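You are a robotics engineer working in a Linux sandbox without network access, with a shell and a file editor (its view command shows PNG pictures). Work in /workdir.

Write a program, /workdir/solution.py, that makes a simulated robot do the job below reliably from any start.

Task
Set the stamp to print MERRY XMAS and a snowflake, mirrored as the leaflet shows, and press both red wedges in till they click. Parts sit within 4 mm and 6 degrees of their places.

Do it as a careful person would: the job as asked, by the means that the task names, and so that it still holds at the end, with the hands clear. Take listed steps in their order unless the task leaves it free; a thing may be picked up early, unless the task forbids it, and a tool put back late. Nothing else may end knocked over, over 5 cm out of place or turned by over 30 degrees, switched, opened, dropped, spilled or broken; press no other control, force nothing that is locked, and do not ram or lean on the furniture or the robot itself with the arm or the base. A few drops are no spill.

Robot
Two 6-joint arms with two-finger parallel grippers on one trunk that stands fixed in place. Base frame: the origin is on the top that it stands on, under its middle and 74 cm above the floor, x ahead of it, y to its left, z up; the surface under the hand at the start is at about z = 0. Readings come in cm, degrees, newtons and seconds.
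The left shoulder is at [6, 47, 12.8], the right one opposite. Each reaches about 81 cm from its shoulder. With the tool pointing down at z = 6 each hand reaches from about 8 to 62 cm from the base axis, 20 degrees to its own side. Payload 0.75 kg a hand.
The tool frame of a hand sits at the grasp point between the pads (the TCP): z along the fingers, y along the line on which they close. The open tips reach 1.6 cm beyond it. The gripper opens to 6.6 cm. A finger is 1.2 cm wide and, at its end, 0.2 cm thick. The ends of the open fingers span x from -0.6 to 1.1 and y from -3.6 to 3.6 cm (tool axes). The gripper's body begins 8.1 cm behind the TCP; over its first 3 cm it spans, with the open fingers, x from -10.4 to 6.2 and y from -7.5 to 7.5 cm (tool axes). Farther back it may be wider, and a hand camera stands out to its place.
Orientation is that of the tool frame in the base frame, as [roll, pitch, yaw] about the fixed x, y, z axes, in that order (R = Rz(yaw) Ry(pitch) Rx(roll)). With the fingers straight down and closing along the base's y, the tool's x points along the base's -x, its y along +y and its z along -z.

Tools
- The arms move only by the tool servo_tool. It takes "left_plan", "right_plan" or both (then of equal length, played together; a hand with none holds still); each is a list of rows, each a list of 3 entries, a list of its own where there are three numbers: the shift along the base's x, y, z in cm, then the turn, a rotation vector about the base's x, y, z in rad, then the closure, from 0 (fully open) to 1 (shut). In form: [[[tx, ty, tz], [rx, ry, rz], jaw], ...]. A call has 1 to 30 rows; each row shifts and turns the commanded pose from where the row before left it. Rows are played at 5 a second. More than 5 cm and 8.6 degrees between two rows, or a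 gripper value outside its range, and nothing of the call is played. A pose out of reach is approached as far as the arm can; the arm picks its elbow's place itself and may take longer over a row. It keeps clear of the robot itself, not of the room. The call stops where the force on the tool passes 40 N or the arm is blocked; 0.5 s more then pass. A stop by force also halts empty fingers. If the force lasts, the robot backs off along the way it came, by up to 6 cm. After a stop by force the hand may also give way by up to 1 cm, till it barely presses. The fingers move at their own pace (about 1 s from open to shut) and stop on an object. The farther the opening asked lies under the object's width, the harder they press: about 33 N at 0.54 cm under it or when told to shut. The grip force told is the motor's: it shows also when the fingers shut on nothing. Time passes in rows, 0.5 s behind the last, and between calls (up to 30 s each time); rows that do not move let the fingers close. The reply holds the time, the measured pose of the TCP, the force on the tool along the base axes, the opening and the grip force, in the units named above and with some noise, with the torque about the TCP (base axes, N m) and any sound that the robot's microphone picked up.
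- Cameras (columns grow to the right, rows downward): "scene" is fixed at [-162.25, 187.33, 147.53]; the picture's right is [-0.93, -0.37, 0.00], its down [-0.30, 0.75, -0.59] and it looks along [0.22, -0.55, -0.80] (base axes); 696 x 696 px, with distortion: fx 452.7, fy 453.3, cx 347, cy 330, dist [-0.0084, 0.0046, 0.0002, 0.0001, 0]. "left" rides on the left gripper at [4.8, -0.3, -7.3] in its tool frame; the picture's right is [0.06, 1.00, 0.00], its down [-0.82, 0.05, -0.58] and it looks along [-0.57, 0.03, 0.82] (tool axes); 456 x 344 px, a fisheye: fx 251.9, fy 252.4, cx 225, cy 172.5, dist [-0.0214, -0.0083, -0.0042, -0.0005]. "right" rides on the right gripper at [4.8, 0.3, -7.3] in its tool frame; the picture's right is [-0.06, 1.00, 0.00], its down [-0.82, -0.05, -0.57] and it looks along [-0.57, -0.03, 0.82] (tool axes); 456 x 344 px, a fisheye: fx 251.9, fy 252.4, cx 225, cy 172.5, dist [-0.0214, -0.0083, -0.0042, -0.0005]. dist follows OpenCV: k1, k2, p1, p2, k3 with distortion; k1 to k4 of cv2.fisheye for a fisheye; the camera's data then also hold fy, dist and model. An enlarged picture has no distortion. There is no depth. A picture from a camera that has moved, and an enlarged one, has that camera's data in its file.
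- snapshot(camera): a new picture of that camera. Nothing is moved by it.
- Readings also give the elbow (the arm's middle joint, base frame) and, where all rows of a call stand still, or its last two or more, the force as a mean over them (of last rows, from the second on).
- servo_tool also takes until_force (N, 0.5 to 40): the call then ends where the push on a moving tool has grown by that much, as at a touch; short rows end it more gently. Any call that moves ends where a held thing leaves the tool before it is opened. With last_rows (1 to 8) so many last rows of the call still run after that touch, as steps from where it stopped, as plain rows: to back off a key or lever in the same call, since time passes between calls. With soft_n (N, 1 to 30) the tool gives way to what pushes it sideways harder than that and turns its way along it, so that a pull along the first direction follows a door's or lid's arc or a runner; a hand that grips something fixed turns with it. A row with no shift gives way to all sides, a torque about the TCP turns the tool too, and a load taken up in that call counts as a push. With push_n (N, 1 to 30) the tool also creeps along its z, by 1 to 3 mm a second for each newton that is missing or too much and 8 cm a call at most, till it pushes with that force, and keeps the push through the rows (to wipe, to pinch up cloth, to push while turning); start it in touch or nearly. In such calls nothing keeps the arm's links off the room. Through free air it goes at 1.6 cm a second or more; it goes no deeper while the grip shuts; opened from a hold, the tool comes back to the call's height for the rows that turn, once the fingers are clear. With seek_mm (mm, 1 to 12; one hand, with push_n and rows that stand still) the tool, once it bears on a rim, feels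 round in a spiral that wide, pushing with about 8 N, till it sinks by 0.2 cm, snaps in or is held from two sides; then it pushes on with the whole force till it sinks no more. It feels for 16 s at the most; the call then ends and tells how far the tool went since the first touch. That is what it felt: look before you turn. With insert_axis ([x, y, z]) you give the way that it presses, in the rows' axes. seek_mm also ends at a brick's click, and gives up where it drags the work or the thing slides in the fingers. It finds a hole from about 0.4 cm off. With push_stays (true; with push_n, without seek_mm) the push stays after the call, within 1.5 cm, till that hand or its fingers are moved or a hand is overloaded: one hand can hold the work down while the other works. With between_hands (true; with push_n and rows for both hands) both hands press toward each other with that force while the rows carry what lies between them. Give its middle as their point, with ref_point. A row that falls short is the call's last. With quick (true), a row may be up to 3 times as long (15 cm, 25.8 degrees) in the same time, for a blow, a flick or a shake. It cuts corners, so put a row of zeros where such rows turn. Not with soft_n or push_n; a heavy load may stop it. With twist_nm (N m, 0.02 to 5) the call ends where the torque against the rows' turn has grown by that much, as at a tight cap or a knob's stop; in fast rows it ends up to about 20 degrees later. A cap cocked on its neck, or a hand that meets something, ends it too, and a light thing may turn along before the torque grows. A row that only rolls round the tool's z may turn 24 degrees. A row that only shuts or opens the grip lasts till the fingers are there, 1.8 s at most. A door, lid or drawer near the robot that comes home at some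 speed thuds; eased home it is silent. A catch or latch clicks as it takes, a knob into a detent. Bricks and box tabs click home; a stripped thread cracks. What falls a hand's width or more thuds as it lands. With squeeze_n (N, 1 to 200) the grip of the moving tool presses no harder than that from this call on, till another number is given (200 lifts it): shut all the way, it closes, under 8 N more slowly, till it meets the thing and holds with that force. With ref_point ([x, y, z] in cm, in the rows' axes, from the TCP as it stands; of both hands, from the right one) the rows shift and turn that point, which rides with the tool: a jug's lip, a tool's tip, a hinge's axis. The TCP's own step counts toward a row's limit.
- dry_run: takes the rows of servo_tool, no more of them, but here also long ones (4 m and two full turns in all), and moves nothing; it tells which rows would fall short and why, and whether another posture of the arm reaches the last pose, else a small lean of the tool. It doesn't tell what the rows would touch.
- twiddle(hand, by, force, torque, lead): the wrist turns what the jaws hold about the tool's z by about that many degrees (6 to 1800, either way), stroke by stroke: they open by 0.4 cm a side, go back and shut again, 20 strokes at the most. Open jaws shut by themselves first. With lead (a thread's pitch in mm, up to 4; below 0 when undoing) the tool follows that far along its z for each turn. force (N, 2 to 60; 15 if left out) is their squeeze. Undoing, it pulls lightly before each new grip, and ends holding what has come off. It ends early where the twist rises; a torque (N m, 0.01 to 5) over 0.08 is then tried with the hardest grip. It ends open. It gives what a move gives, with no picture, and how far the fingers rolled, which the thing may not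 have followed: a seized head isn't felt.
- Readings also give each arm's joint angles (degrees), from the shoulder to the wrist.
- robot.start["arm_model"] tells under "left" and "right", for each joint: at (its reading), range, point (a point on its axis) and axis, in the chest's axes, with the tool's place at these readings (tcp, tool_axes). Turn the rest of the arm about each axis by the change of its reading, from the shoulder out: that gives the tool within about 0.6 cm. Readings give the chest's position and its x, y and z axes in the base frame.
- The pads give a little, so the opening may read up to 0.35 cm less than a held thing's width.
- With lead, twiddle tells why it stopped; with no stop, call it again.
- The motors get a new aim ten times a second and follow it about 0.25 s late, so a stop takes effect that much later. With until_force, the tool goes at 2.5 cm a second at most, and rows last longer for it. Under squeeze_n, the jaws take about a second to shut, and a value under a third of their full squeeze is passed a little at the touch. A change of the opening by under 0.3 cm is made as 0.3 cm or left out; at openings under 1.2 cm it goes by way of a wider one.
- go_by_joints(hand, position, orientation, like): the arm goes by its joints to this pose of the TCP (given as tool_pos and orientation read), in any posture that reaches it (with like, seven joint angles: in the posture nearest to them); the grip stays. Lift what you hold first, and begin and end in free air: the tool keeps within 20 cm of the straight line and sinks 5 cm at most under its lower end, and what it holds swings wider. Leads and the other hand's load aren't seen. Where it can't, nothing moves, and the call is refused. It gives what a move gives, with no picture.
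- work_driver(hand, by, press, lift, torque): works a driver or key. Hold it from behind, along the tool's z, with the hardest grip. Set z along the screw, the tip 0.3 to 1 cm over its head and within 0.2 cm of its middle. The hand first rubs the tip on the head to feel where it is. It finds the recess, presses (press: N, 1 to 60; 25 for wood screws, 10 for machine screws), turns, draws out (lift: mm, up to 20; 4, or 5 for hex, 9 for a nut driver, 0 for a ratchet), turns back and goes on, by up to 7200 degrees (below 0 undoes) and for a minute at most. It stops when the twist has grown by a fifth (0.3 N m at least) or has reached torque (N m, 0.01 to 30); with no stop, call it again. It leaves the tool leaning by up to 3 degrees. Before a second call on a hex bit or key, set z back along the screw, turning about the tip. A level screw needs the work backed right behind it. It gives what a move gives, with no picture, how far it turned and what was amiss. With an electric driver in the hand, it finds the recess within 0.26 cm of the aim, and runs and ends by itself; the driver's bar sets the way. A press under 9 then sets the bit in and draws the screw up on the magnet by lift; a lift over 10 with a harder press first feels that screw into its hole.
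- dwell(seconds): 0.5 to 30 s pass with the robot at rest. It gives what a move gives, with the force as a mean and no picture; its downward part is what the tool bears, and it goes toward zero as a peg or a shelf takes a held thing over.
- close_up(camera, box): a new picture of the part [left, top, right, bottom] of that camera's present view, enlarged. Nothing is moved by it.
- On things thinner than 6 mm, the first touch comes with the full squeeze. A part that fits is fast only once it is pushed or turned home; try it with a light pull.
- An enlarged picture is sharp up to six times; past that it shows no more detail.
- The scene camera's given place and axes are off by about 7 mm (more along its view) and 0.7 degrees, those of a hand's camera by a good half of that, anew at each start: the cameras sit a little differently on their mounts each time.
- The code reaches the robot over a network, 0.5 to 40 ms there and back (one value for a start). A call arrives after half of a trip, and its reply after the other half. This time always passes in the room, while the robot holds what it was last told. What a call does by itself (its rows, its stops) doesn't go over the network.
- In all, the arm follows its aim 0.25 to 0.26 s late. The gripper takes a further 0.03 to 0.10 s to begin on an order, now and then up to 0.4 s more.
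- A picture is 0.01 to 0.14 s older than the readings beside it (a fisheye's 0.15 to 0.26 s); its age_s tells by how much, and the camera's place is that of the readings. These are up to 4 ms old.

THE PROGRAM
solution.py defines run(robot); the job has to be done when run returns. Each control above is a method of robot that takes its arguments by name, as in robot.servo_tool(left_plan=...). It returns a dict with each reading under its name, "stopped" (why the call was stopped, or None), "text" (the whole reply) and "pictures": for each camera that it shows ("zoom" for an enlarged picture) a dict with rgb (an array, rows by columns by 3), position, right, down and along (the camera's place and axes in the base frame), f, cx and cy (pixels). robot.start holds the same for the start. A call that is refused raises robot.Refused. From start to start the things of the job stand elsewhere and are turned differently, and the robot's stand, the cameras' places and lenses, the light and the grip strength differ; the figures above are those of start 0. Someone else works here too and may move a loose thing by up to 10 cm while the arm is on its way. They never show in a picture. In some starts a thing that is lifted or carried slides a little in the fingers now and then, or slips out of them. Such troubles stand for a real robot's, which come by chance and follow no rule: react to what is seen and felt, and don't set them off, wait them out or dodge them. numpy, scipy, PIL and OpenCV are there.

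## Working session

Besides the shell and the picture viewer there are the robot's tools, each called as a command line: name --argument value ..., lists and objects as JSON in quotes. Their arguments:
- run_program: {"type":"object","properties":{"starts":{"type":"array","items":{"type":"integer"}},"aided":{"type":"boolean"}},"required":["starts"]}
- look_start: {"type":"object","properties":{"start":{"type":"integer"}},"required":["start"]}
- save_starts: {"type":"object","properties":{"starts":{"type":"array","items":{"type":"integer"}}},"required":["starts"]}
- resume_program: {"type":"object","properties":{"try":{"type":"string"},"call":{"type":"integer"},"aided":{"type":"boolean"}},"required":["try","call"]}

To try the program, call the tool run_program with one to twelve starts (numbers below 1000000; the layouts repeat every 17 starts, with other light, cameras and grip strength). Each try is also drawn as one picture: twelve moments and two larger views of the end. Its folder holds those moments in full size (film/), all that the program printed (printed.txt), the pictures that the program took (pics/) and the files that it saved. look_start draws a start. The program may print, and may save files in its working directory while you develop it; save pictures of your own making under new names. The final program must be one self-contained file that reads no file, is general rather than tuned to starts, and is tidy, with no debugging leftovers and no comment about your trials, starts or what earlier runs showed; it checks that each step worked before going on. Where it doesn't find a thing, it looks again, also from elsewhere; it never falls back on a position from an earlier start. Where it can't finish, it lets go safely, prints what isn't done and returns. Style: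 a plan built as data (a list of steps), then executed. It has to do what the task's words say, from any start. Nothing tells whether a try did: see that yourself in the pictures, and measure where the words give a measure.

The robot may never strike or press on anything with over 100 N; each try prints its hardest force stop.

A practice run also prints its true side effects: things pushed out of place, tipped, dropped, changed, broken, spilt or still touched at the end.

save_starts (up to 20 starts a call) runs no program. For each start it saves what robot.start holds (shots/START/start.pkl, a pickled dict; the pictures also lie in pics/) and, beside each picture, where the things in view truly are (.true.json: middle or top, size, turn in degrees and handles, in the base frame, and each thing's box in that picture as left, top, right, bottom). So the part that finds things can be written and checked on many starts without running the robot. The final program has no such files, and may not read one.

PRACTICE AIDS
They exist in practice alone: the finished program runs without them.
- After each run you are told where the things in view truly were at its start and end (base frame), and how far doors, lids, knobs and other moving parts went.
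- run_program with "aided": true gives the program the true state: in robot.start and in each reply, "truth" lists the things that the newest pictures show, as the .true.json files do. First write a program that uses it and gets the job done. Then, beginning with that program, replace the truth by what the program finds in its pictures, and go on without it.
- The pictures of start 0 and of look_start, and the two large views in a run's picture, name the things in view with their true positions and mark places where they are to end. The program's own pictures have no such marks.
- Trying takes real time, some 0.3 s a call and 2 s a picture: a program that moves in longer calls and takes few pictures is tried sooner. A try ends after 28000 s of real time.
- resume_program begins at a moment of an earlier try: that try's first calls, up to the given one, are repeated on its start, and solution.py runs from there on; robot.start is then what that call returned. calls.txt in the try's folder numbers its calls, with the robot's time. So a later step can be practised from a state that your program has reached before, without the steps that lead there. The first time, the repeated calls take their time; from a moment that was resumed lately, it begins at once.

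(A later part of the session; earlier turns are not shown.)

```bash
cd /workdir; cat src/60_scout.py src/65_grips.py
```

```text
# ---------------------------------------------------------------- what lies where

class Part:
    """A block or a wedge. Its frame lies under its middle when it stands upright. An unread block has no sign."""

    def __init__(self, sign, pose):
        self.sign, self.pose = sign, pose
        self.known_top = sign in GLYPHS
        self.origin = self

    def at(self, pose):
        """The same part, thought of at another pose."""
        thought = copy(self)
        thought.pose = pose
        return thought

    @property
    def body_size(self):
        return np.array(WEDGE_SIZE if self.sign == WEDGE else BODY_SIZE)

    @property
    def size(self):
        return np.array(BLOCK_SIZE) if self.sign in GLYPHS else self.body_size

    @property
    def colour(self):
        return RED if self.sign == WEDGE else WOOD

    @property
    def centre(self):
        return apply(self.pose, (0, 0, self.size[2] / 2))

    @property
    def reversible(self):
        return self.sign not in GLYPHS or GLYPHS[self.sign].reversible

    def corners(self, margin=0.05):
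        return box_corners(self.pose, self.size, margin)

    def solid(self):
        """What the part hides, with some to spare; its own sign stays in sight."""
        return box_corners(self.pose, self.body_size + (0.24, 0.24, 0))

    def edges(self, eye, grazing=0.0):
        if self.sign in GLYPHS and unit(eye - (0, 0, FACE_HEIGHT))[2] > 0.3:
            return block_edges(self.sign, eye)
        return plain_box_edges(self.body_size, self.colour, eye, grazing)

    def fit(self, view, guess, slack, reaches, solids=()):
        """Fits the part to a picture. At a grazing angle, a wedge's glossy face may or may not show its colour."""
        return max((fit_pose(view, guess, partial(self.edges, grazing=grazing), slack, reaches, solids)
                    for grazing in ((0, 0.25) if self.sign == WEDGE else (0,))), key=lambda fit: fit.support)


def stance_of(part):
    """A level frame on the table under a resting part, along its edges, and the part's size in that frame."""
    flat = part.pose[:3, np.argmin(abs(part.pose[2, :3]))]
    frame = on_table(*part.centre[:2], np.degrees(np.arctan2(flat[1], flat[0])))
    return frame, abs(inv(frame) @ part.pose)[:3, :3].round() @ part.size


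class Scout:
    """Keeps track of the holder and the parts. The poses of the parts in the holder are given in its frame."""

    TILES = [(x, y, 0) for x, ys in ((28, (-22, -37, -52)), (42, (-52, -37, -22, -7)), (28, (-7,)), (14, (-9, -22, -37)),
                                     (2, (-25,)), (15, (6,)), (30, (6,)), (42, (6, -66)), (28, (-66,)), (16, (-60,)))
             for y in ys]
    NEARBY = (0.25, 0.25, 0.08, 0.006, 0.006, 0.015)     # slack of a fit: the holder where it was last seen
    SEATED = (0.3, 0.1, 0.1, 0.03, 0.03, 0.03)           # slack of a fit: a part in its groove

    def __init__(self, arm, mover):
        self.arm, self.mover, self.reader = arm, mover, SignReader()
        self.holder, self.loose, self.placed, self.surveys = None, [], [], 0
        mover.boxes = self.boxes

    def boxes(self, without=None):
        """(pose, size) of each thing on the table."""
        boxes = [(part.pose, part.size) for part in self.loose if part is not without]
        boxes += [(self.holder @ part.pose, part.size) for part in self.placed]
        return boxes + [(self.holder, HOLDER_SIZE)] * (self.holder is not None)

    def contents(self, without=None):
        return [part.solid() for part in self.placed if part is not without]

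    def holder_solids(self, without=None):
        """The holder and the parts in it, as solids that hide what lies behind them."""
        return [apply(self.holder, solid) for solid in [box_corners(np.eye(4), HOLDER_SIZE), *self.contents(without)]]

    def search_holder(self, slack):
        last_seen = [] if self.holder is None else [self.holder[:3, 3]]
        for by, place in itertools.product((0, 90), last_seen + self.TILES):
            if self.mover.look_at(place, 34, self.arm.bearing(place) + by):
                fit = find_holder(self.arm.zoom(place, 13), place, 13, slack, self.contents())
                if fit:
                    self.holder = fit.pose
                    return
        raise Trouble("the holder is nowhere to be seen")

    def calibrate(self):
        """Views the holder from all round to learn how the hand's true pose differs from its readings."""
        sightings = []
        for distance, by, lean in [(28, 0, 12), (24, 70, 24), (18, 140, 0), (26, 100, -10), (17, 0, 30), (26, -70, -4),
                                   (18, -140, 18), (15, -80, 6)]:
            centre = apply(self.holder, (0, 0, HOLDER_TOP))
            if self.mover.look_at(centre, distance, self.arm.bearing(centre) + by, lean):
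                view = self.arm.zoom(centre, 9)
                fit = find_holder(view, centre, 10, LOOSE)
                if fit:
                    sightings.append((self.arm.joints, view.to_camera @ fit.pose))
                    misses = self.arm.calibrate(sightings)
                    self.holder = levelled(self.arm.camera @ sightings[-1][1])
        trace("cal", misses.round(2))  # DEBUG
        if len(sightings) < 5 or misses.max() > 0.4:
            raise Trouble("the views of the holder do not agree")

    def on_free_table(self, point):
        inside = np.all(abs(apply(inv(self.holder), point)[:2]) < (5.9, 4.3))
        return not inside and apply(inv(self.mover.leaflet), point)[0] < 0

    def blocks_in(self, view, centre, half):
        blocks = []
        for _, sign, pose in self.reader.find(view, shift(*centre[:2], FACE_HEIGHT), half, least=0.7):
            part = Part(sign, pose)
            fit = best_fit(part.fit(view, pose @ turn("z", by), LEVEL, FINE) for by in turns_alike(sign))
            part.pose = levelled(fit.pose)
            if fit.support > 0.5 and view.shows(part.corners()[1::2]).all():
                blocks.append(part)
        return blocks

    def parts_in(self, view, centre, half):
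        parts = self.blocks_in(view, centre, half)
        parts += [Part(WEDGE, fit.pose) for fit in find_boxes(view, centre, half, WEDGE_SIZE, RED)]
        parts += [Part(None, fit.pose) for fit in find_boxes(view, centre, half, BODY_SIZE, WOOD)]
        return [part for part in parts if self.on_free_table(part.centre)]

    def survey(self, held):
        """Lists the loose parts anew, each time from another side, until none is missing."""
        found, by = [], (0, 60, -60)[self.surveys % 3]
        self.surveys += 1
        for tile in self.TILES:
            if not Counter(SIGNS) - Counter(part.sign for part in found + self.placed + held):
                break
            if self.mover.look_at(tile, 34, self.arm.bearing(tile) + by):
                seen, found = found + self.parts_in(self.arm.zoom(tile, 12), tile, 11), []
                for part in sorted(seen, key=lambda part: part.sign is None):
                    if all(norm(part.centre - known.centre) > 1.3 for known in found):
                        found.append(part)
        self.loose = found
        trace("survey", "".join(sorted(str(part.sign)[0] for part in found)))  # DEBUG

    def find_ribs(self, view, wedge):
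        poses = [wedge.pose @ turned_about_middle(WEDGE_SIZE, turn("x", angle)) for angle in (0, 90, 180, 270)]
        contrasts = [rib_contrast(view, pose) or 0 for pose in poses]
        wedge.pose, wedge.known_top = poses[np.argmax(contrasts)], max(contrasts) > 0.011
        trace("  ribs", np.round(contrasts, 3), wedge.pose[:3, 2])  # DEBUG

    def find_sign(self, view, block):
        """Reads the sign on whichever side of a lying block faces the camera."""
        frame, size = stance_of(block)
        for quarter in range(4):
            face = frame @ turn("z", 90 * quarter) @ shift(size[quarter % 2] / 2 + 0.15, 0, size[2] / 2) @ turn("y", 90)
            if unit(apply(inv(face), view.eye))[2] < 0.35:
                continue
            for _, sign, pose in self.reader.find(view, face, 0.5):
                edges = partial(block_edges, sign)
                fit = best_fit(fit_pose(view, pose @ turn("z", by), edges, (0.3, 0.3, 0.3, 0.05, 0.05, 0.1), (0.2, *FINE))
                               for by in turns_alike(sign))
                trace("  side", sign, round(fit.support, 2), fit.found, fit.pose[:3, 2])  # DEBUG
                if fit.support > 0.6:
                    block.sign, block.pose, block.known_top = sign, fit.pose, True

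    def examine(self, part):
        """Looks at a part from above and from its sides until its top shows, and turns its frame to suit."""
        heading = yaw_of(stance_of(part)[0])
        for by, lean in ((0, 18), (0, -12), (90, -12), (180, -12), (270, -12)):
            if part.known_top or not self.mover.look_at(part.centre, 15, heading + by, lean):
                continue
            view = self.arm.zoom(part.centre, 2.8)
            upright = [] if part.sign == WEDGE else self.blocks_in(view, part.centre, 1.2)
            if upright:
                part.sign, part.pose, part.known_top = upright[0].sign, upright[0].pose, True
                return
            fits = find_boxes(view, part.centre, 1.5, part.body_size, part.colour)
            if not fits:
                raise Trouble("a part is not where it was")
            part.sign, part.pose = WEDGE if part.sign == WEDGE else None, fits[0].pose
            (self.find_ribs if part.sign == WEDGE else self.find_sign)(view, part)

    def stamp_edges(self, eye):
        """The edges of the holder, and some of those of the signs in it."""
        signs = [moved_edges(part.pose, GLYPHS[part.sign].edges(apply(inv(part.pose), eye))[::4])
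                 for part in self.placed if part.sign in GLYPHS]
        return np.vstack([holder_edges(eye), *signs])

    def refit_holder(self, view, solids=()):
        fit = fit_pose(view, self.holder, self.stamp_edges, self.NEARBY, COARSE, [*solids, *self.holder_solids()[1:]])
        trace("     h", round(fit.support, 2), fit.found, fit.spread[:3].round(3), gap_between(self.holder, fit.pose)[:3])  # DEBUG
        if fit.support < 0.5 or fit.found < 25:
            raise Trouble("the holder is not where it was")
        self.holder = fit.pose

    def is_seated(self, view, part):
        """Whether the picture shows this part at its place in the holder."""
        fit = part.fit(view, self.holder @ part.pose, self.SEATED, (0.3, *FINE), self.holder_solids(part))
        gap = gap_between(part.pose, inv(self.holder) @ fit.pose)
        trace("  seated", part.sign, round(fit.support, 2), fit.found, gap[:3], np.degrees(gap[3:]).round(1))  # DEBUG
        return fit.support > 0.45 and np.all(abs(gap[:3]) < (0.4, 0.25, 0.35)) and norm(gap[3:]) < 0.1


# ---------------------------------------------------------------- choosing grips

PINCH = np.array([0.42, 0, 1.15])       # the middle of the pads' ends, in the tool's axes
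SPARE = 1.1                             # how much wider than a part the fingers open to take it


def pinch_pose(tips, heading, lean, aside=0.0):
    """The tool's pose over a frame's origin, with the lowest corner of the fingertips at the height tips."""
    height = tips + 0.45 * np.cos(np.radians(lean)) + 0.55 * abs(np.sin(np.radians(lean)))
    return shift(aside, 0, height) @ hand_down(heading, lean) @ shift(*-PINCH)


def grounded(pose, size):
    """A box with this turn, resting on the table over the origin."""
    corners = box_corners(pose, size, -0.03)
    return shift(*-corners.mean(0)[:2], -corners[:, 2].min()) @ pose


def width_in(grip, part):
    return abs(grip[:3, 1]).round() @ part.size


def pinched(grip, part):
    """The grip once the closing pads have squared the part up and brought it midway between them."""
    held, middle = inv(grip), np.array([0, 0, part.size[2] / 2])
    across = held[:3, :3] @ held[1, :3].round()
    square = Rotation.align_vectors([[0, 1, 0]], [across])[0].as_matrix()
    return inv(pose_of(square @ held[:3, :3], apply(held, middle) * [1, 0, 1]) @ shift(*-middle))


class Grips:
    """Finds grips, as the tool's pose in a part's frame, that serve both where it is taken and where it is set down."""

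    FINGERS = np.array([(x, y, 1.6 - up) for up in np.arange(0, 5, 0.7)
                        for x in np.linspace(-0.15 - 0.17 * up, 0.95 + 0.26 * up, 4) for y in (0, 0.25 + 0.4 * up)])

    def __init__(self, mover, scout):
        self.mover, self.scout = mover, scout

    def serves(self, part, grip):
        """Whether the hand can take or release a loose part at its pose with this grip."""
        tool = part.pose @ grip
        finger = self.FINGERS + [0, (width_in(grip, part) + SPARE) / 2, 0]
        points = apply(tool, np.vstack([finger, finger * [1, -1, 1]]))
        return (all(distance_to_box(points, *box).min() > 0.25 for box in self.scout.boxes(without=part.origin))
                and self.mover.admits(tool, raised(tool, CARRY)) and self.mover.reaches(tool))

    def fits_slot(self, grip, slot, holder, spare=0.6):
        """Whether a part held with this grip can be set in the slot, the fingers beside the row and over the holder."""
        tips = apply(slot @ grip, self.FINGERS[self.FINGERS[:, 2] > 1.5])
        return (abs(grip[1, 1]) > 0.95 and grip[2, 2] < -0.85 and tips[:, 2].min() > HOLDER_TOP + 0.03
                and self.mover.admits(holder @ slot @ grip, holder @ shift(-0.5, 0, CARRY) @ slot @ grip, spare=spare))

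    def slot_grips(self, slot, holder):
        grips = [pinch_pose(1.32, heading, lean, aside=-0.2) for lean in (0, -8, 8, -16, 16) for heading in (0, 180)]
        return [grip for grip in grips if self.fits_slot(grip, slot, holder)]

    def first_serving(self, grips, part):
        """(pose, grip) with the first of these grips that serves; a reversible part may count as turned end for end."""
        poses = [part.pose] + [part.pose @ turn("z", 180)] * part.reversible
        return next(((pose, grip) for grip in grips for pose in poses if self.serves(part.at(pose), grip)), None)

    def access_to(self, holder):
        """How many grips there are for the corner slot that has the fewest."""
        return min(len(self.slot_grips(shift(x, y, FLOOR), holder)) for x in (FIRST_X, WEDGE_X) for y in ROW_Y)

    def for_shifting(self, home):
        """(grip, pose) to put the holder a little beside home, where its slots are easier to reach, if there is a need."""
        holder = levelled(self.scout.holder)
        access = self.access_to(holder)
        if access >= 3:
            return None
        poses = [shift(3.8 * np.cos(way), 3.8 * np.sin(way), 0) @ home @ turn("z", by)
                 for by in (0, -18, 18) for way in np.radians(range(0, 360, 30))]
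        poses = [pose for pose in poses
                 if all(distance_to_box(part.centre, pose, HOLDER_SIZE) > 2.5 for part in self.scout.loose)]
        grips = [pinch_pose(0.85, heading, lean, aside) for lean in (0, -12, 12) for aside in (0, -2, 2) for heading in (0, 180)]
        ranked = sorted(((self.access_to(pose), pose) for pose in poses), key=lambda choice: -choice[0])
        return next(((grip, pose) for better, pose in ranked if better > access for grip in grips
                     if self.mover.admits(holder @ raised(grip, CARRY), holder @ grip, pose @ grip, pose @ raised(grip, CARRY))), None)

    def spots(self, part):
        """Free places on the table that the arm reaches with ease, the nearest first."""
        spots = [np.array([x, y, 0.0]) for x in range(18, 42, 3) for y in range(-52, -12, 3)]
        spots = [spot for spot in spots if 27 < norm(spot - [6, -47, 0]) < 43
                 and all(distance_to_box(spot, *box) > 5 for box in self.scout.boxes(without=part.origin))]
        return sorted(spots, key=lambda spot: norm(spot - part.centre))

    def destination(self, part, grip, pose, suits=bool):
        """This pose (over the origin) at the first spot and turn that the grip serves and that suits."""
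        for spot, by in itertools.product(self.spots(part)[:24:2], sorted(range(-180, 180, 30), key=abs)):
            moved = part.at(on_table(*spot[:2], by) @ pose)
            if self.serves(moved, grip) and suits(moved):
                return moved.pose
        return None

    def for_moving(self, part, suits):
        """(grip, pose) to take a part from above and set it down, on the same side, where it suits better."""
        frame, size = stance_of(part)
        over_origin = shift(*-frame[:3, 3]) @ part.pose
        for lean, heading in itertools.product((0, -8, 8, -16, 16, -24, 24), (0, 180, 90, 270)):
            grip = inv(part.pose) @ frame @ pinch_pose(max(size[2] - 1.3, 0.4), heading, lean)
            pose = self.destination(part, grip, over_origin, suits) if self.serves(part, grip) else None
            if pose is not None:
                return grip, pose
        return None

    def turning_grips(self, part):
        """(grip, pose over the origin after the turn): the hand leans to the part's top, then over to the other side."""
        frame, size = stance_of(part)
        top = part.pose[:3, 2] if abs(part.pose[2, 2]) < 0.5 else part.pose[:3, 0]
        frame = on_table(*part.centre[:2], np.degrees(np.arctan2(top[1], top[0])))
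        for heading, lean in ((0, 36), (180, -44)):
            grip = inv(part.pose) @ frame @ pinch_pose(max(size[2] / 2 - 0.55, 0.25), heading, lean, aside=0.15)
            if self.serves(part, grip):
                turned = pose_of(frame[:3, :3]) @ turn("y", -80) @ inv(frame) @ part.pose
                yield grip, grounded(turned, part.size)

    def for_turning(self, part):
        for grip, turned in self.turning_grips(part):
            pose = self.destination(part, grip, turned)
            if pose is not None:
                return grip, pose
        return None

    def for_resting(self, part, grip):
        """A pose on the table for a held part, on the side that is lowest now."""
        lowest = np.argmax(abs(part.pose[2, :3]))
        down = part.pose[:3, lowest] * -np.sign(part.pose[2, lowest])
        level = pose_of(Rotation.align_vectors([[0, 0, -1]], [down])[0].as_matrix()) @ part.pose
        return self.destination(part, grip, grounded(level, part.size))

    def for_pressing(self, slot):
        """The pose of the shut fingers just over a wedge, in the holder's frame."""
        poses = (slot @ pinch_pose(WEDGE_SIZE[2] + 0.5, heading, lean, aside=-0.15)
                 for lean in (0, -8, 8) for heading in (0, 180))
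        return next((pose for pose in poses
                     if self.mover.admits(self.scout.holder @ pose, self.scout.holder @ raised(pose, 3))), None)
```

```bash
cd /workdir; cat src/70_hand.py src/80_job.py
```

```text
# ---------------------------------------------------------------- taking and setting down

class Hand:
    """Takes, carries and sets parts, by sight. The grip is the tool's pose in the held part's frame."""

    IN_HAND = (0.25, 0.1, 0.2, 0.02, 0.08, 0.02)     # slack of a fit: a part between the pads
    FIRM = (0.03, 0.03, 0.02, 0.005, 0.005, 0.005)   # slack of a fit: a part that has stayed put between them
    SLIDES = [shift(*PINCH + (x, 0, z)) @ turn("y", swing) @ shift(*-PINCH)
              for swing in (0, -15, 15, -30, 30) for x in (0, -0.4, 0.4) for z in (0, 0.4, 0.8)]

    def __init__(self, arm, mover, scout):
        self.arm, self.mover, self.scout = arm, mover, scout
        self.part, self.grip, self.bore = None, None, False

    def go(self, goal):
        if not self.mover.go(goal):
            raise Trouble("there is no clear way")

    def rise(self):
        poses = [raised(self.arm.pose, by) for by in np.linspace(CARRY, 0, 5)]
        self.arm.move(next((pose for pose in poses if self.arm.solve(pose, 1) is not None), poses[0]), within=1)

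    def let_go(self, spare):
        self.arm.ease()
        self.arm.release(spare)
        self.part = None

    def relocate(self, part):
        view = self.arm.zoom(part.centre, 3)
        guesses = (shift(*part.centre + (x, y, 0)) @ turn("z", by) @ shift(*-part.centre) @ part.pose
                   for by, x, y in itertools.product((0, -12, 12), (0, -0.4, 0.4), (0, -0.4, 0.4)))
        solids = self.scout.holder_solids()
        fit = first_good((part.fit(view, guess, level_slack(guess), (0.25, *FINE), solids) for guess in guesses), 0.8)
        trace("  loc", round(fit.support, 2), fit.found, gap_between(part.pose, fit.pose)[:3])  # DEBUG
        if fit.support < 0.58:
            raise Trouble("a part is not where it was")
        part.pose = fit.pose

    def take(self, part, grip):
        self.go(raised(part.pose @ grip, CARRY))
        self.arm.grip(width_in(grip, part) + SPARE)
        self.relocate(part)
        for height, within in ((1.7, 0.15), (0, 0.1)):
            self.arm.move(raised(part.pose @ grip, height), within, rounds=5)
            self.relocate(part)
        self.arm.grip(0)
        trace("  grip", self.arm.width, self.arm.reply["right_grasp_force"], gap_between(self.arm.pose, part.pose @ grip)[:3])  # DEBUG
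        if abs(self.arm.width + 0.1 - width_in(grip, part)) > 0.25:
            raise Trouble("the fingers missed a part")
        self.part, self.grip = part, pinched(inv(part.pose) @ self.arm.pose, part)
        self.scout.loose.remove(part)
        self.rise()
        self.look_at_part()

    def find_held(self, view, tolerance=0.0):
        """Finds how the part lies between the pads, and tells whether it was found.

        A change within the tolerance leaves the known grip as it is. A wedge's plain outline tells little,
        so a wedge counts as having slid only where that fits clearly better.
        """
        part, solids, top = self.part, self.scout.holder_solids(), (0, 0, self.part.size[2])
        fit = part.fit(view, part.pose, self.FIRM, FINE, solids)
        trace("  firm", round(fit.support, 2), fit.found, round(norm(apply(fit.pose, top) - apply(part.pose, top)), 3))  # DEBUG
        if fit.support > 0.65 and norm(apply(fit.pose, top) - apply(part.pose, top)) < tolerance:
            return True
        bonus = 0.22 if part.sign == WEDGE else -0.1
        slides = (self.arm.pose @ slide @ inv(self.grip) for slide in self.SLIDES[:1 if fit.support > 0.7 else None])
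        slid = first_good((part.fit(view, guess, self.IN_HAND, (0.25, *FINE), solids) for guess in slides), 0.75)
        if fit.support <= 0.7: trace("  slid?", round(slid.support, 2), slid.found)  # DEBUG
        if slid.support > fit.support + bonus:
            fit = slid
        change = move_of(self.grip @ inv(self.arm.pose) @ fit.pose)  # DEBUG
        trace("  held", round(fit.support, 2), fit.found, "ch", change[:3], np.degrees(change[3:]).round(1))  # DEBUG
        if fit.support < 0.45 or fit.found < 14:
            return False
        part.pose, self.grip = fit.pose, inv(fit.pose) @ self.arm.pose
        return True

    def view_held(self, point, radius):
        """A picture of a point of the tool, with the held part put where the known grip has it."""
        if not self.arm.holds:
            raise Trouble("a part has slipped out")
        self.part.pose = self.arm.pose @ inv(self.grip)
        return self.arm.zoom(apply(self.arm.pose, point), radius)

    def look_at_part(self):
        return self.find_held(self.view_held(PINCH, 3))

    def set_down(self, pose):
        self.go(raised(pose @ self.grip, CARRY))
        self.look_at_part()
        self.arm.move(raised(pose @ self.grip, 1.6), 0.25, rounds=2)
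        if self.look_at_part():
            self.arm.move(raised(pose @ self.grip, 0.5), 0.25, rounds=2)
        self.arm.touch(2.4)
        self.part.pose, self.part.known_top = pose, False
        self.scout.loose.append(self.part)
        self.let_go(SPARE)
        self.rise()

    def look_at_holder(self):
        """The held part's pose in the holder's frame."""
        view = self.view_held((2.4, 0, 2.5), 5)
        sunk = apply(inv(self.scout.holder), self.part.pose[:3, 3])[2] < HOLDER_TOP + 0.12
        hidden = sunk and self.part.sign == WEDGE
        if not (hidden or self.find_held(view, tolerance=0.06)):
            raise Trouble("a part has slid in the fingers")
        self.scout.refit_holder(view, [self.part.corners(0.15)])
        place = inv(self.scout.holder) @ self.part.pose
        trace("        at", place[:3, 3], np.degrees(move_of(place)[3:]).round(1), "F", self.arm.reply["right_mean force"])  # DEBUG
        return place

    def step_to(self, place):
        """One move of the held part towards a pose in the holder's frame. Gives the pose that it is then seen at."""
        self.arm.drive(self.scout.holder @ place @ self.grip)
        self.bore = self.arm.push > Arm.TOUCH
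        self.arm.ease()
        return self.look_at_holder()

    def bring(self, place, within):
        for _ in range(5):
            gap = gap_between(self.step_to(place), place)
            if np.all(abs(gap[:3]) < within) and norm(gap[3:]) < 0.03:
                return
        if np.any(abs(gap[:3]) > np.array(within) + 0.25):
            raise Trouble("a part does not go where it should")

    def enter(self, place, leeway):
        """Lowers the part into the groove. Where it catches on the rim, it is lined up anew, against its drift."""
        drift = np.zeros(2)
        for _ in range(7):
            self.bring(shift(*-drift, 1.2) @ place, (leeway, 0.05, 0.2))
            for _ in range(2):
                gap = gap_between(self.step_to(shift(*-drift, 0.4) @ place), raised(place, 0.4))
                if gap[2] > -0.25:
                    return
                if self.bore:
                    break
            trace("  caught", gap[:3])  # DEBUG
            drift = np.clip(drift - 0.5 * gap[:2], -0.12, 0.12)
        raise Trouble("a part does not go into the groove")

    def insert(self, slot):
        """Lowers the part a little short of its slot and slides it up to its neighbour.

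        A block slides in the groove. A wedge has no room for that: it slides above the groove and is pressed in.
        """
        short, clicks = shift(-0.4, 0, 0) @ slot, self.arm.clicks
        self.go(self.scout.holder @ raised(short, CARRY - FLOOR) @ self.grip)
        self.look_at_part()
        self.look_at_holder()
        self.bring(raised(short, 2.9), (0.15, 0.15, 0.4))
        self.bring(raised(short, 1.45), (0.2, 0.15, 0.3))
        if self.part.sign == WEDGE:
            self.enter(slot, 0.08)
            self.arm.touch(0.9)
            if self.arm.clicks == clicks:
                self.arm.press()
        else:
            self.enter(short, 0.2)
            self.bring(shift(0.03, 0, 0.1) @ slot, (0.17, 0.15, 0.2))
        part, self.part.pose = self.part, slot
        self.let_go(0.8)
        self.rise()
        view = self.arm.zoom(apply(self.scout.holder @ slot, (0, 0, 1)), 6)
        self.scout.refit_holder(view, [apply(self.scout.holder, part.corners(0.12))])
        if not self.scout.is_seated(view, part) and part.sign != WEDGE:
            raise Trouble("a part does not sit in its place")
        self.scout.placed.append(part)

    def press(self, pose):
        """Presses with the shut fingers from this pose in the holder's frame."""
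        self.go(self.scout.holder @ raised(pose, 3))
        self.arm.grip(0)
        for height in (0.8, 0):
            self.scout.refit_holder(self.arm.zoom(apply(self.scout.holder, (-3, 0, HOLDER_TOP)), 6))
            self.arm.move(self.scout.holder @ raised(pose, height), within=0.12)
        self.arm.touch(1)
        self.arm.press()
        self.rise()

    def shift_holder(self, grip, goal):
        """Takes the empty holder by the rib between its grooves and lifts it over to goal."""
        self.go(self.scout.holder @ raised(grip, CARRY))
        self.arm.grip(3.7)
        for height in (1.7, 0):
            self.scout.refit_holder(self.arm.zoom(self.scout.holder[:3, 3], 7))
            self.arm.move(self.scout.holder @ raised(grip, height), within=0.15)
        self.arm.grip(0)
        if not self.arm.holds:
            raise Trouble("the fingers missed the holder")
        for pose, height in ((self.scout.holder, 1.3), (goal, 1.3), (goal, 0.5)):
            self.arm.move(raised(pose @ grip, height), step=0.6)
        self.arm.touch(1.3)
        self.let_go(SPARE)
        self.rise()


# ---------------------------------------------------------------- the job

class Job:
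    """The steps of the plan. Each checks its result, and raises Trouble where it is not as it should be."""

    def __init__(self, robot):
        self.robot, self.arm = robot, Arm(robot)
        self.mover = Mover(self.arm)
        self.scout = Scout(self.arm, self.mover)
        self.grips, self.hand = Grips(self.mover, self.scout), Hand(self.arm, self.mover, self.scout)
        self.mover.leaflet = find_leaflet(self.arm.view_of(robot.start["pictures"]["right"]))
        self.calibrated = self.surveyed = False
        self.home, self.clicked = None, set()

    def make_room(self):
        rows = int(np.ceil((42 - self.arm.reply["left_tool_pos"][1]) / 3))
        if rows > 3:
            self.arm.note(self.robot.servo_tool(left_plan=[[[0, 3, 0.3], [0, 0, 0], 0]] * rows))
        if self.arm.reply["left_tool_pos"][1] < 30:
            raise Trouble("the left hand is in the way")

    def get_bearings(self):
        self.scout.search_holder(LOOSE)
        self.scout.calibrate()
        for y in (-25, -40, -10):
            leaflet = find_leaflet(self.arm.snapshot()) if self.mover.look_at((42, y, 0), 30, 0, 6) else None
            if leaflet is not None:
                self.mover.leaflet, self.mover.margin, self.calibrated = leaflet, 0.6, True
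                self.home = self.scout.holder
                return
        raise Trouble("the leaflet is nowhere to be seen")

    def take_stock(self):
        if not self.surveyed:
            self.scout.survey([self.hand.part] if self.hand.part else [])
            self.surveyed = True

    def free_holder(self):
        """Shifts the holder by a few centimetres where the hand has too little room over it."""
        self.take_stock()
        for _ in range(2):
            choice = self.grips.for_shifting(self.home)
            if choice is None:
                return
            trace("shift", choice[1][:2, 3] - self.scout.holder[:2, 3], yaw_of(choice[1]) - yaw_of(self.scout.holder))  # DEBUG
            self.hand.shift_holder(*choice)
            self.scout.search_holder(LEVEL)

    def fetch(self, sign, slot):
        """Takes a part for the slot, or else turns or moves it to where it can be taken for it."""
        self.take_stock()
        parts = [part for part in self.scout.loose if part.sign in (sign, None)]
        if not parts:
            raise Trouble("the part is nowhere to be seen")
        part = min(parts, key=lambda part: (part.sign is None, tilt_of(part.pose) > 20, norm(part.centre - Mover.HUB)))
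        self.scout.examine(part)
        trace(sign, part.sign, part.centre, round(tilt_of(part.pose)))  # DEBUG
        if part.sign not in (sign, None):
            return
        if part.known_top and tilt_of(part.pose) < 20:
            grips = [grip for grip in self.grips.slot_grips(slot, self.scout.holder)
                     if self.mover.reaches(self.scout.holder @ slot @ grip)]
            choice = self.grips.first_serving(grips, part)
            if choice:
                part.pose = choice[0]
                self.hand.take(part, choice[1])
                return
            choice = grips and self.grips.for_moving(part, partial(self.grips.first_serving, grips))
        else:
            choice = self.grips.for_turning(part) or self.grips.for_moving(part, self.grips.for_turning)
        if not choice:
            raise Trouble("there is no way to take the part")
        trace("  move to", choice[1][:3, 3], round(tilt_of(choice[1])))  # DEBUG
        self.hand.take(part, choice[0])
        self.hand.set_down(choice[1])

    def put_aside(self):
        self.take_stock()
        self.hand.look_at_part()
        pose = self.grips.for_resting(self.hand.part, self.hand.grip)
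        if pose is None:
            raise Trouble("there is no free place")
        self.hand.set_down(pose)

    def set_part(self, sign, row, x):
        slot = shift(x, ROW_Y[row], FLOOR)
        for _ in range(12):
            if self.hand.part is None:
                self.fetch(sign, slot)
            elif self.hand.part.sign == sign and self.grips.fits_slot(self.hand.grip, slot, self.scout.holder, 0):
                clicks = self.arm.clicks
                self.hand.insert(slot)
                self.clicked |= {row} if self.arm.clicks > clicks else set()
                return
            else:
                self.put_aside()
        raise Trouble("the part cannot be brought into a good grip")

    def lock(self, row, x):
        if row not in self.clicked:
            pose, clicks = self.grips.for_pressing(shift(x, ROW_Y[row], FLOOR)), self.arm.clicks
            if pose is not None:
                self.hand.press(pose)
            if self.arm.clicks == clicks:
                raise Trouble("the wedge does not click")
            self.clicked.add(row)

    def inspect(self):
        centre = apply(self.scout.holder, (0, 0, HOLDER_TOP))
        if not self.mover.look_at(centre, 28):
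            raise Trouble("there is no clear way")
        view = self.arm.zoom(centre, 7.5)
        self.scout.refit_holder(view)
        if not all([self.scout.is_seated(view, part) or part.sign == WEDGE for part in self.scout.placed]):
            raise Trouble("not every part sits in its place")

    def recover(self):
        """Gets the hand clear and empty, and forgets what may have changed."""
        self.arm.ease()
        if self.hand.part is None or not self.arm.holds:
            self.hand.let_go(SPARE)
        if self.arm.pose[2, 3] < 6.3:
            self.hand.rise()
        self.surveyed = False
        if self.calibrated:
            self.scout.search_holder(LEVEL)
        if self.hand.part is not None:
            self.put_aside()

    def withdraw(self):
        if self.hand.part is not None:
            self.put_aside()
        self.hand.go(shift(*Mover.HUB) @ hand_down(0))


Step = namedtuple("Step", "what action arguments")

PLAN = [
    Step("moving the left hand aside", Job.make_room, ()),
    Step("finding the holder and the leaflet", Job.get_bearings, ()),
    Step("finding the parts", Job.take_stock, ()),
    Step("making room over the holder", Job.free_holder, ()),
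    *(Step(f"setting {sign} in row {row + 1}", Job.set_part, (sign, row, FIRST_X - BLOCK_SIZE[0] * column))
      for row, line in enumerate(LINES) for column, sign in enumerate(line)),
    *(step for row in range(len(LINES)) for step in (
        Step(f"setting the wedge in row {row + 1}", Job.set_part, (WEDGE, row, WEDGE_X)),
        Step(f"pressing the wedge in row {row + 1} till it clicks", Job.lock, (row, WEDGE_X)))),
    Step("checking the stamp", Job.inspect, ()),
]
LEAVING = Step("taking the hand away", Job.withdraw, ())


def attempt(job, step, tries=5):
    for number in range(tries):
        try:
            if number:
                job.recover()
            step.action(job, *step.arguments)
            return True
        except (Trouble, job.robot.Refused) as trouble:
            print(f"While {step.what}: {trouble}.")
            print("   at call", TRUTH.get("n"))  # DEBUG
    return False


def run(robot):
    job, left = Job(robot), list(PLAN)
    while left and attempt(job, left[0]):
        left.pop(0)
    if not attempt(job, LEAVING):
        left.append(LEAVING)
    print("Not done: " + "; ".join(step.what for step in left) + "." if left else "The stamp is set and locked.")
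```

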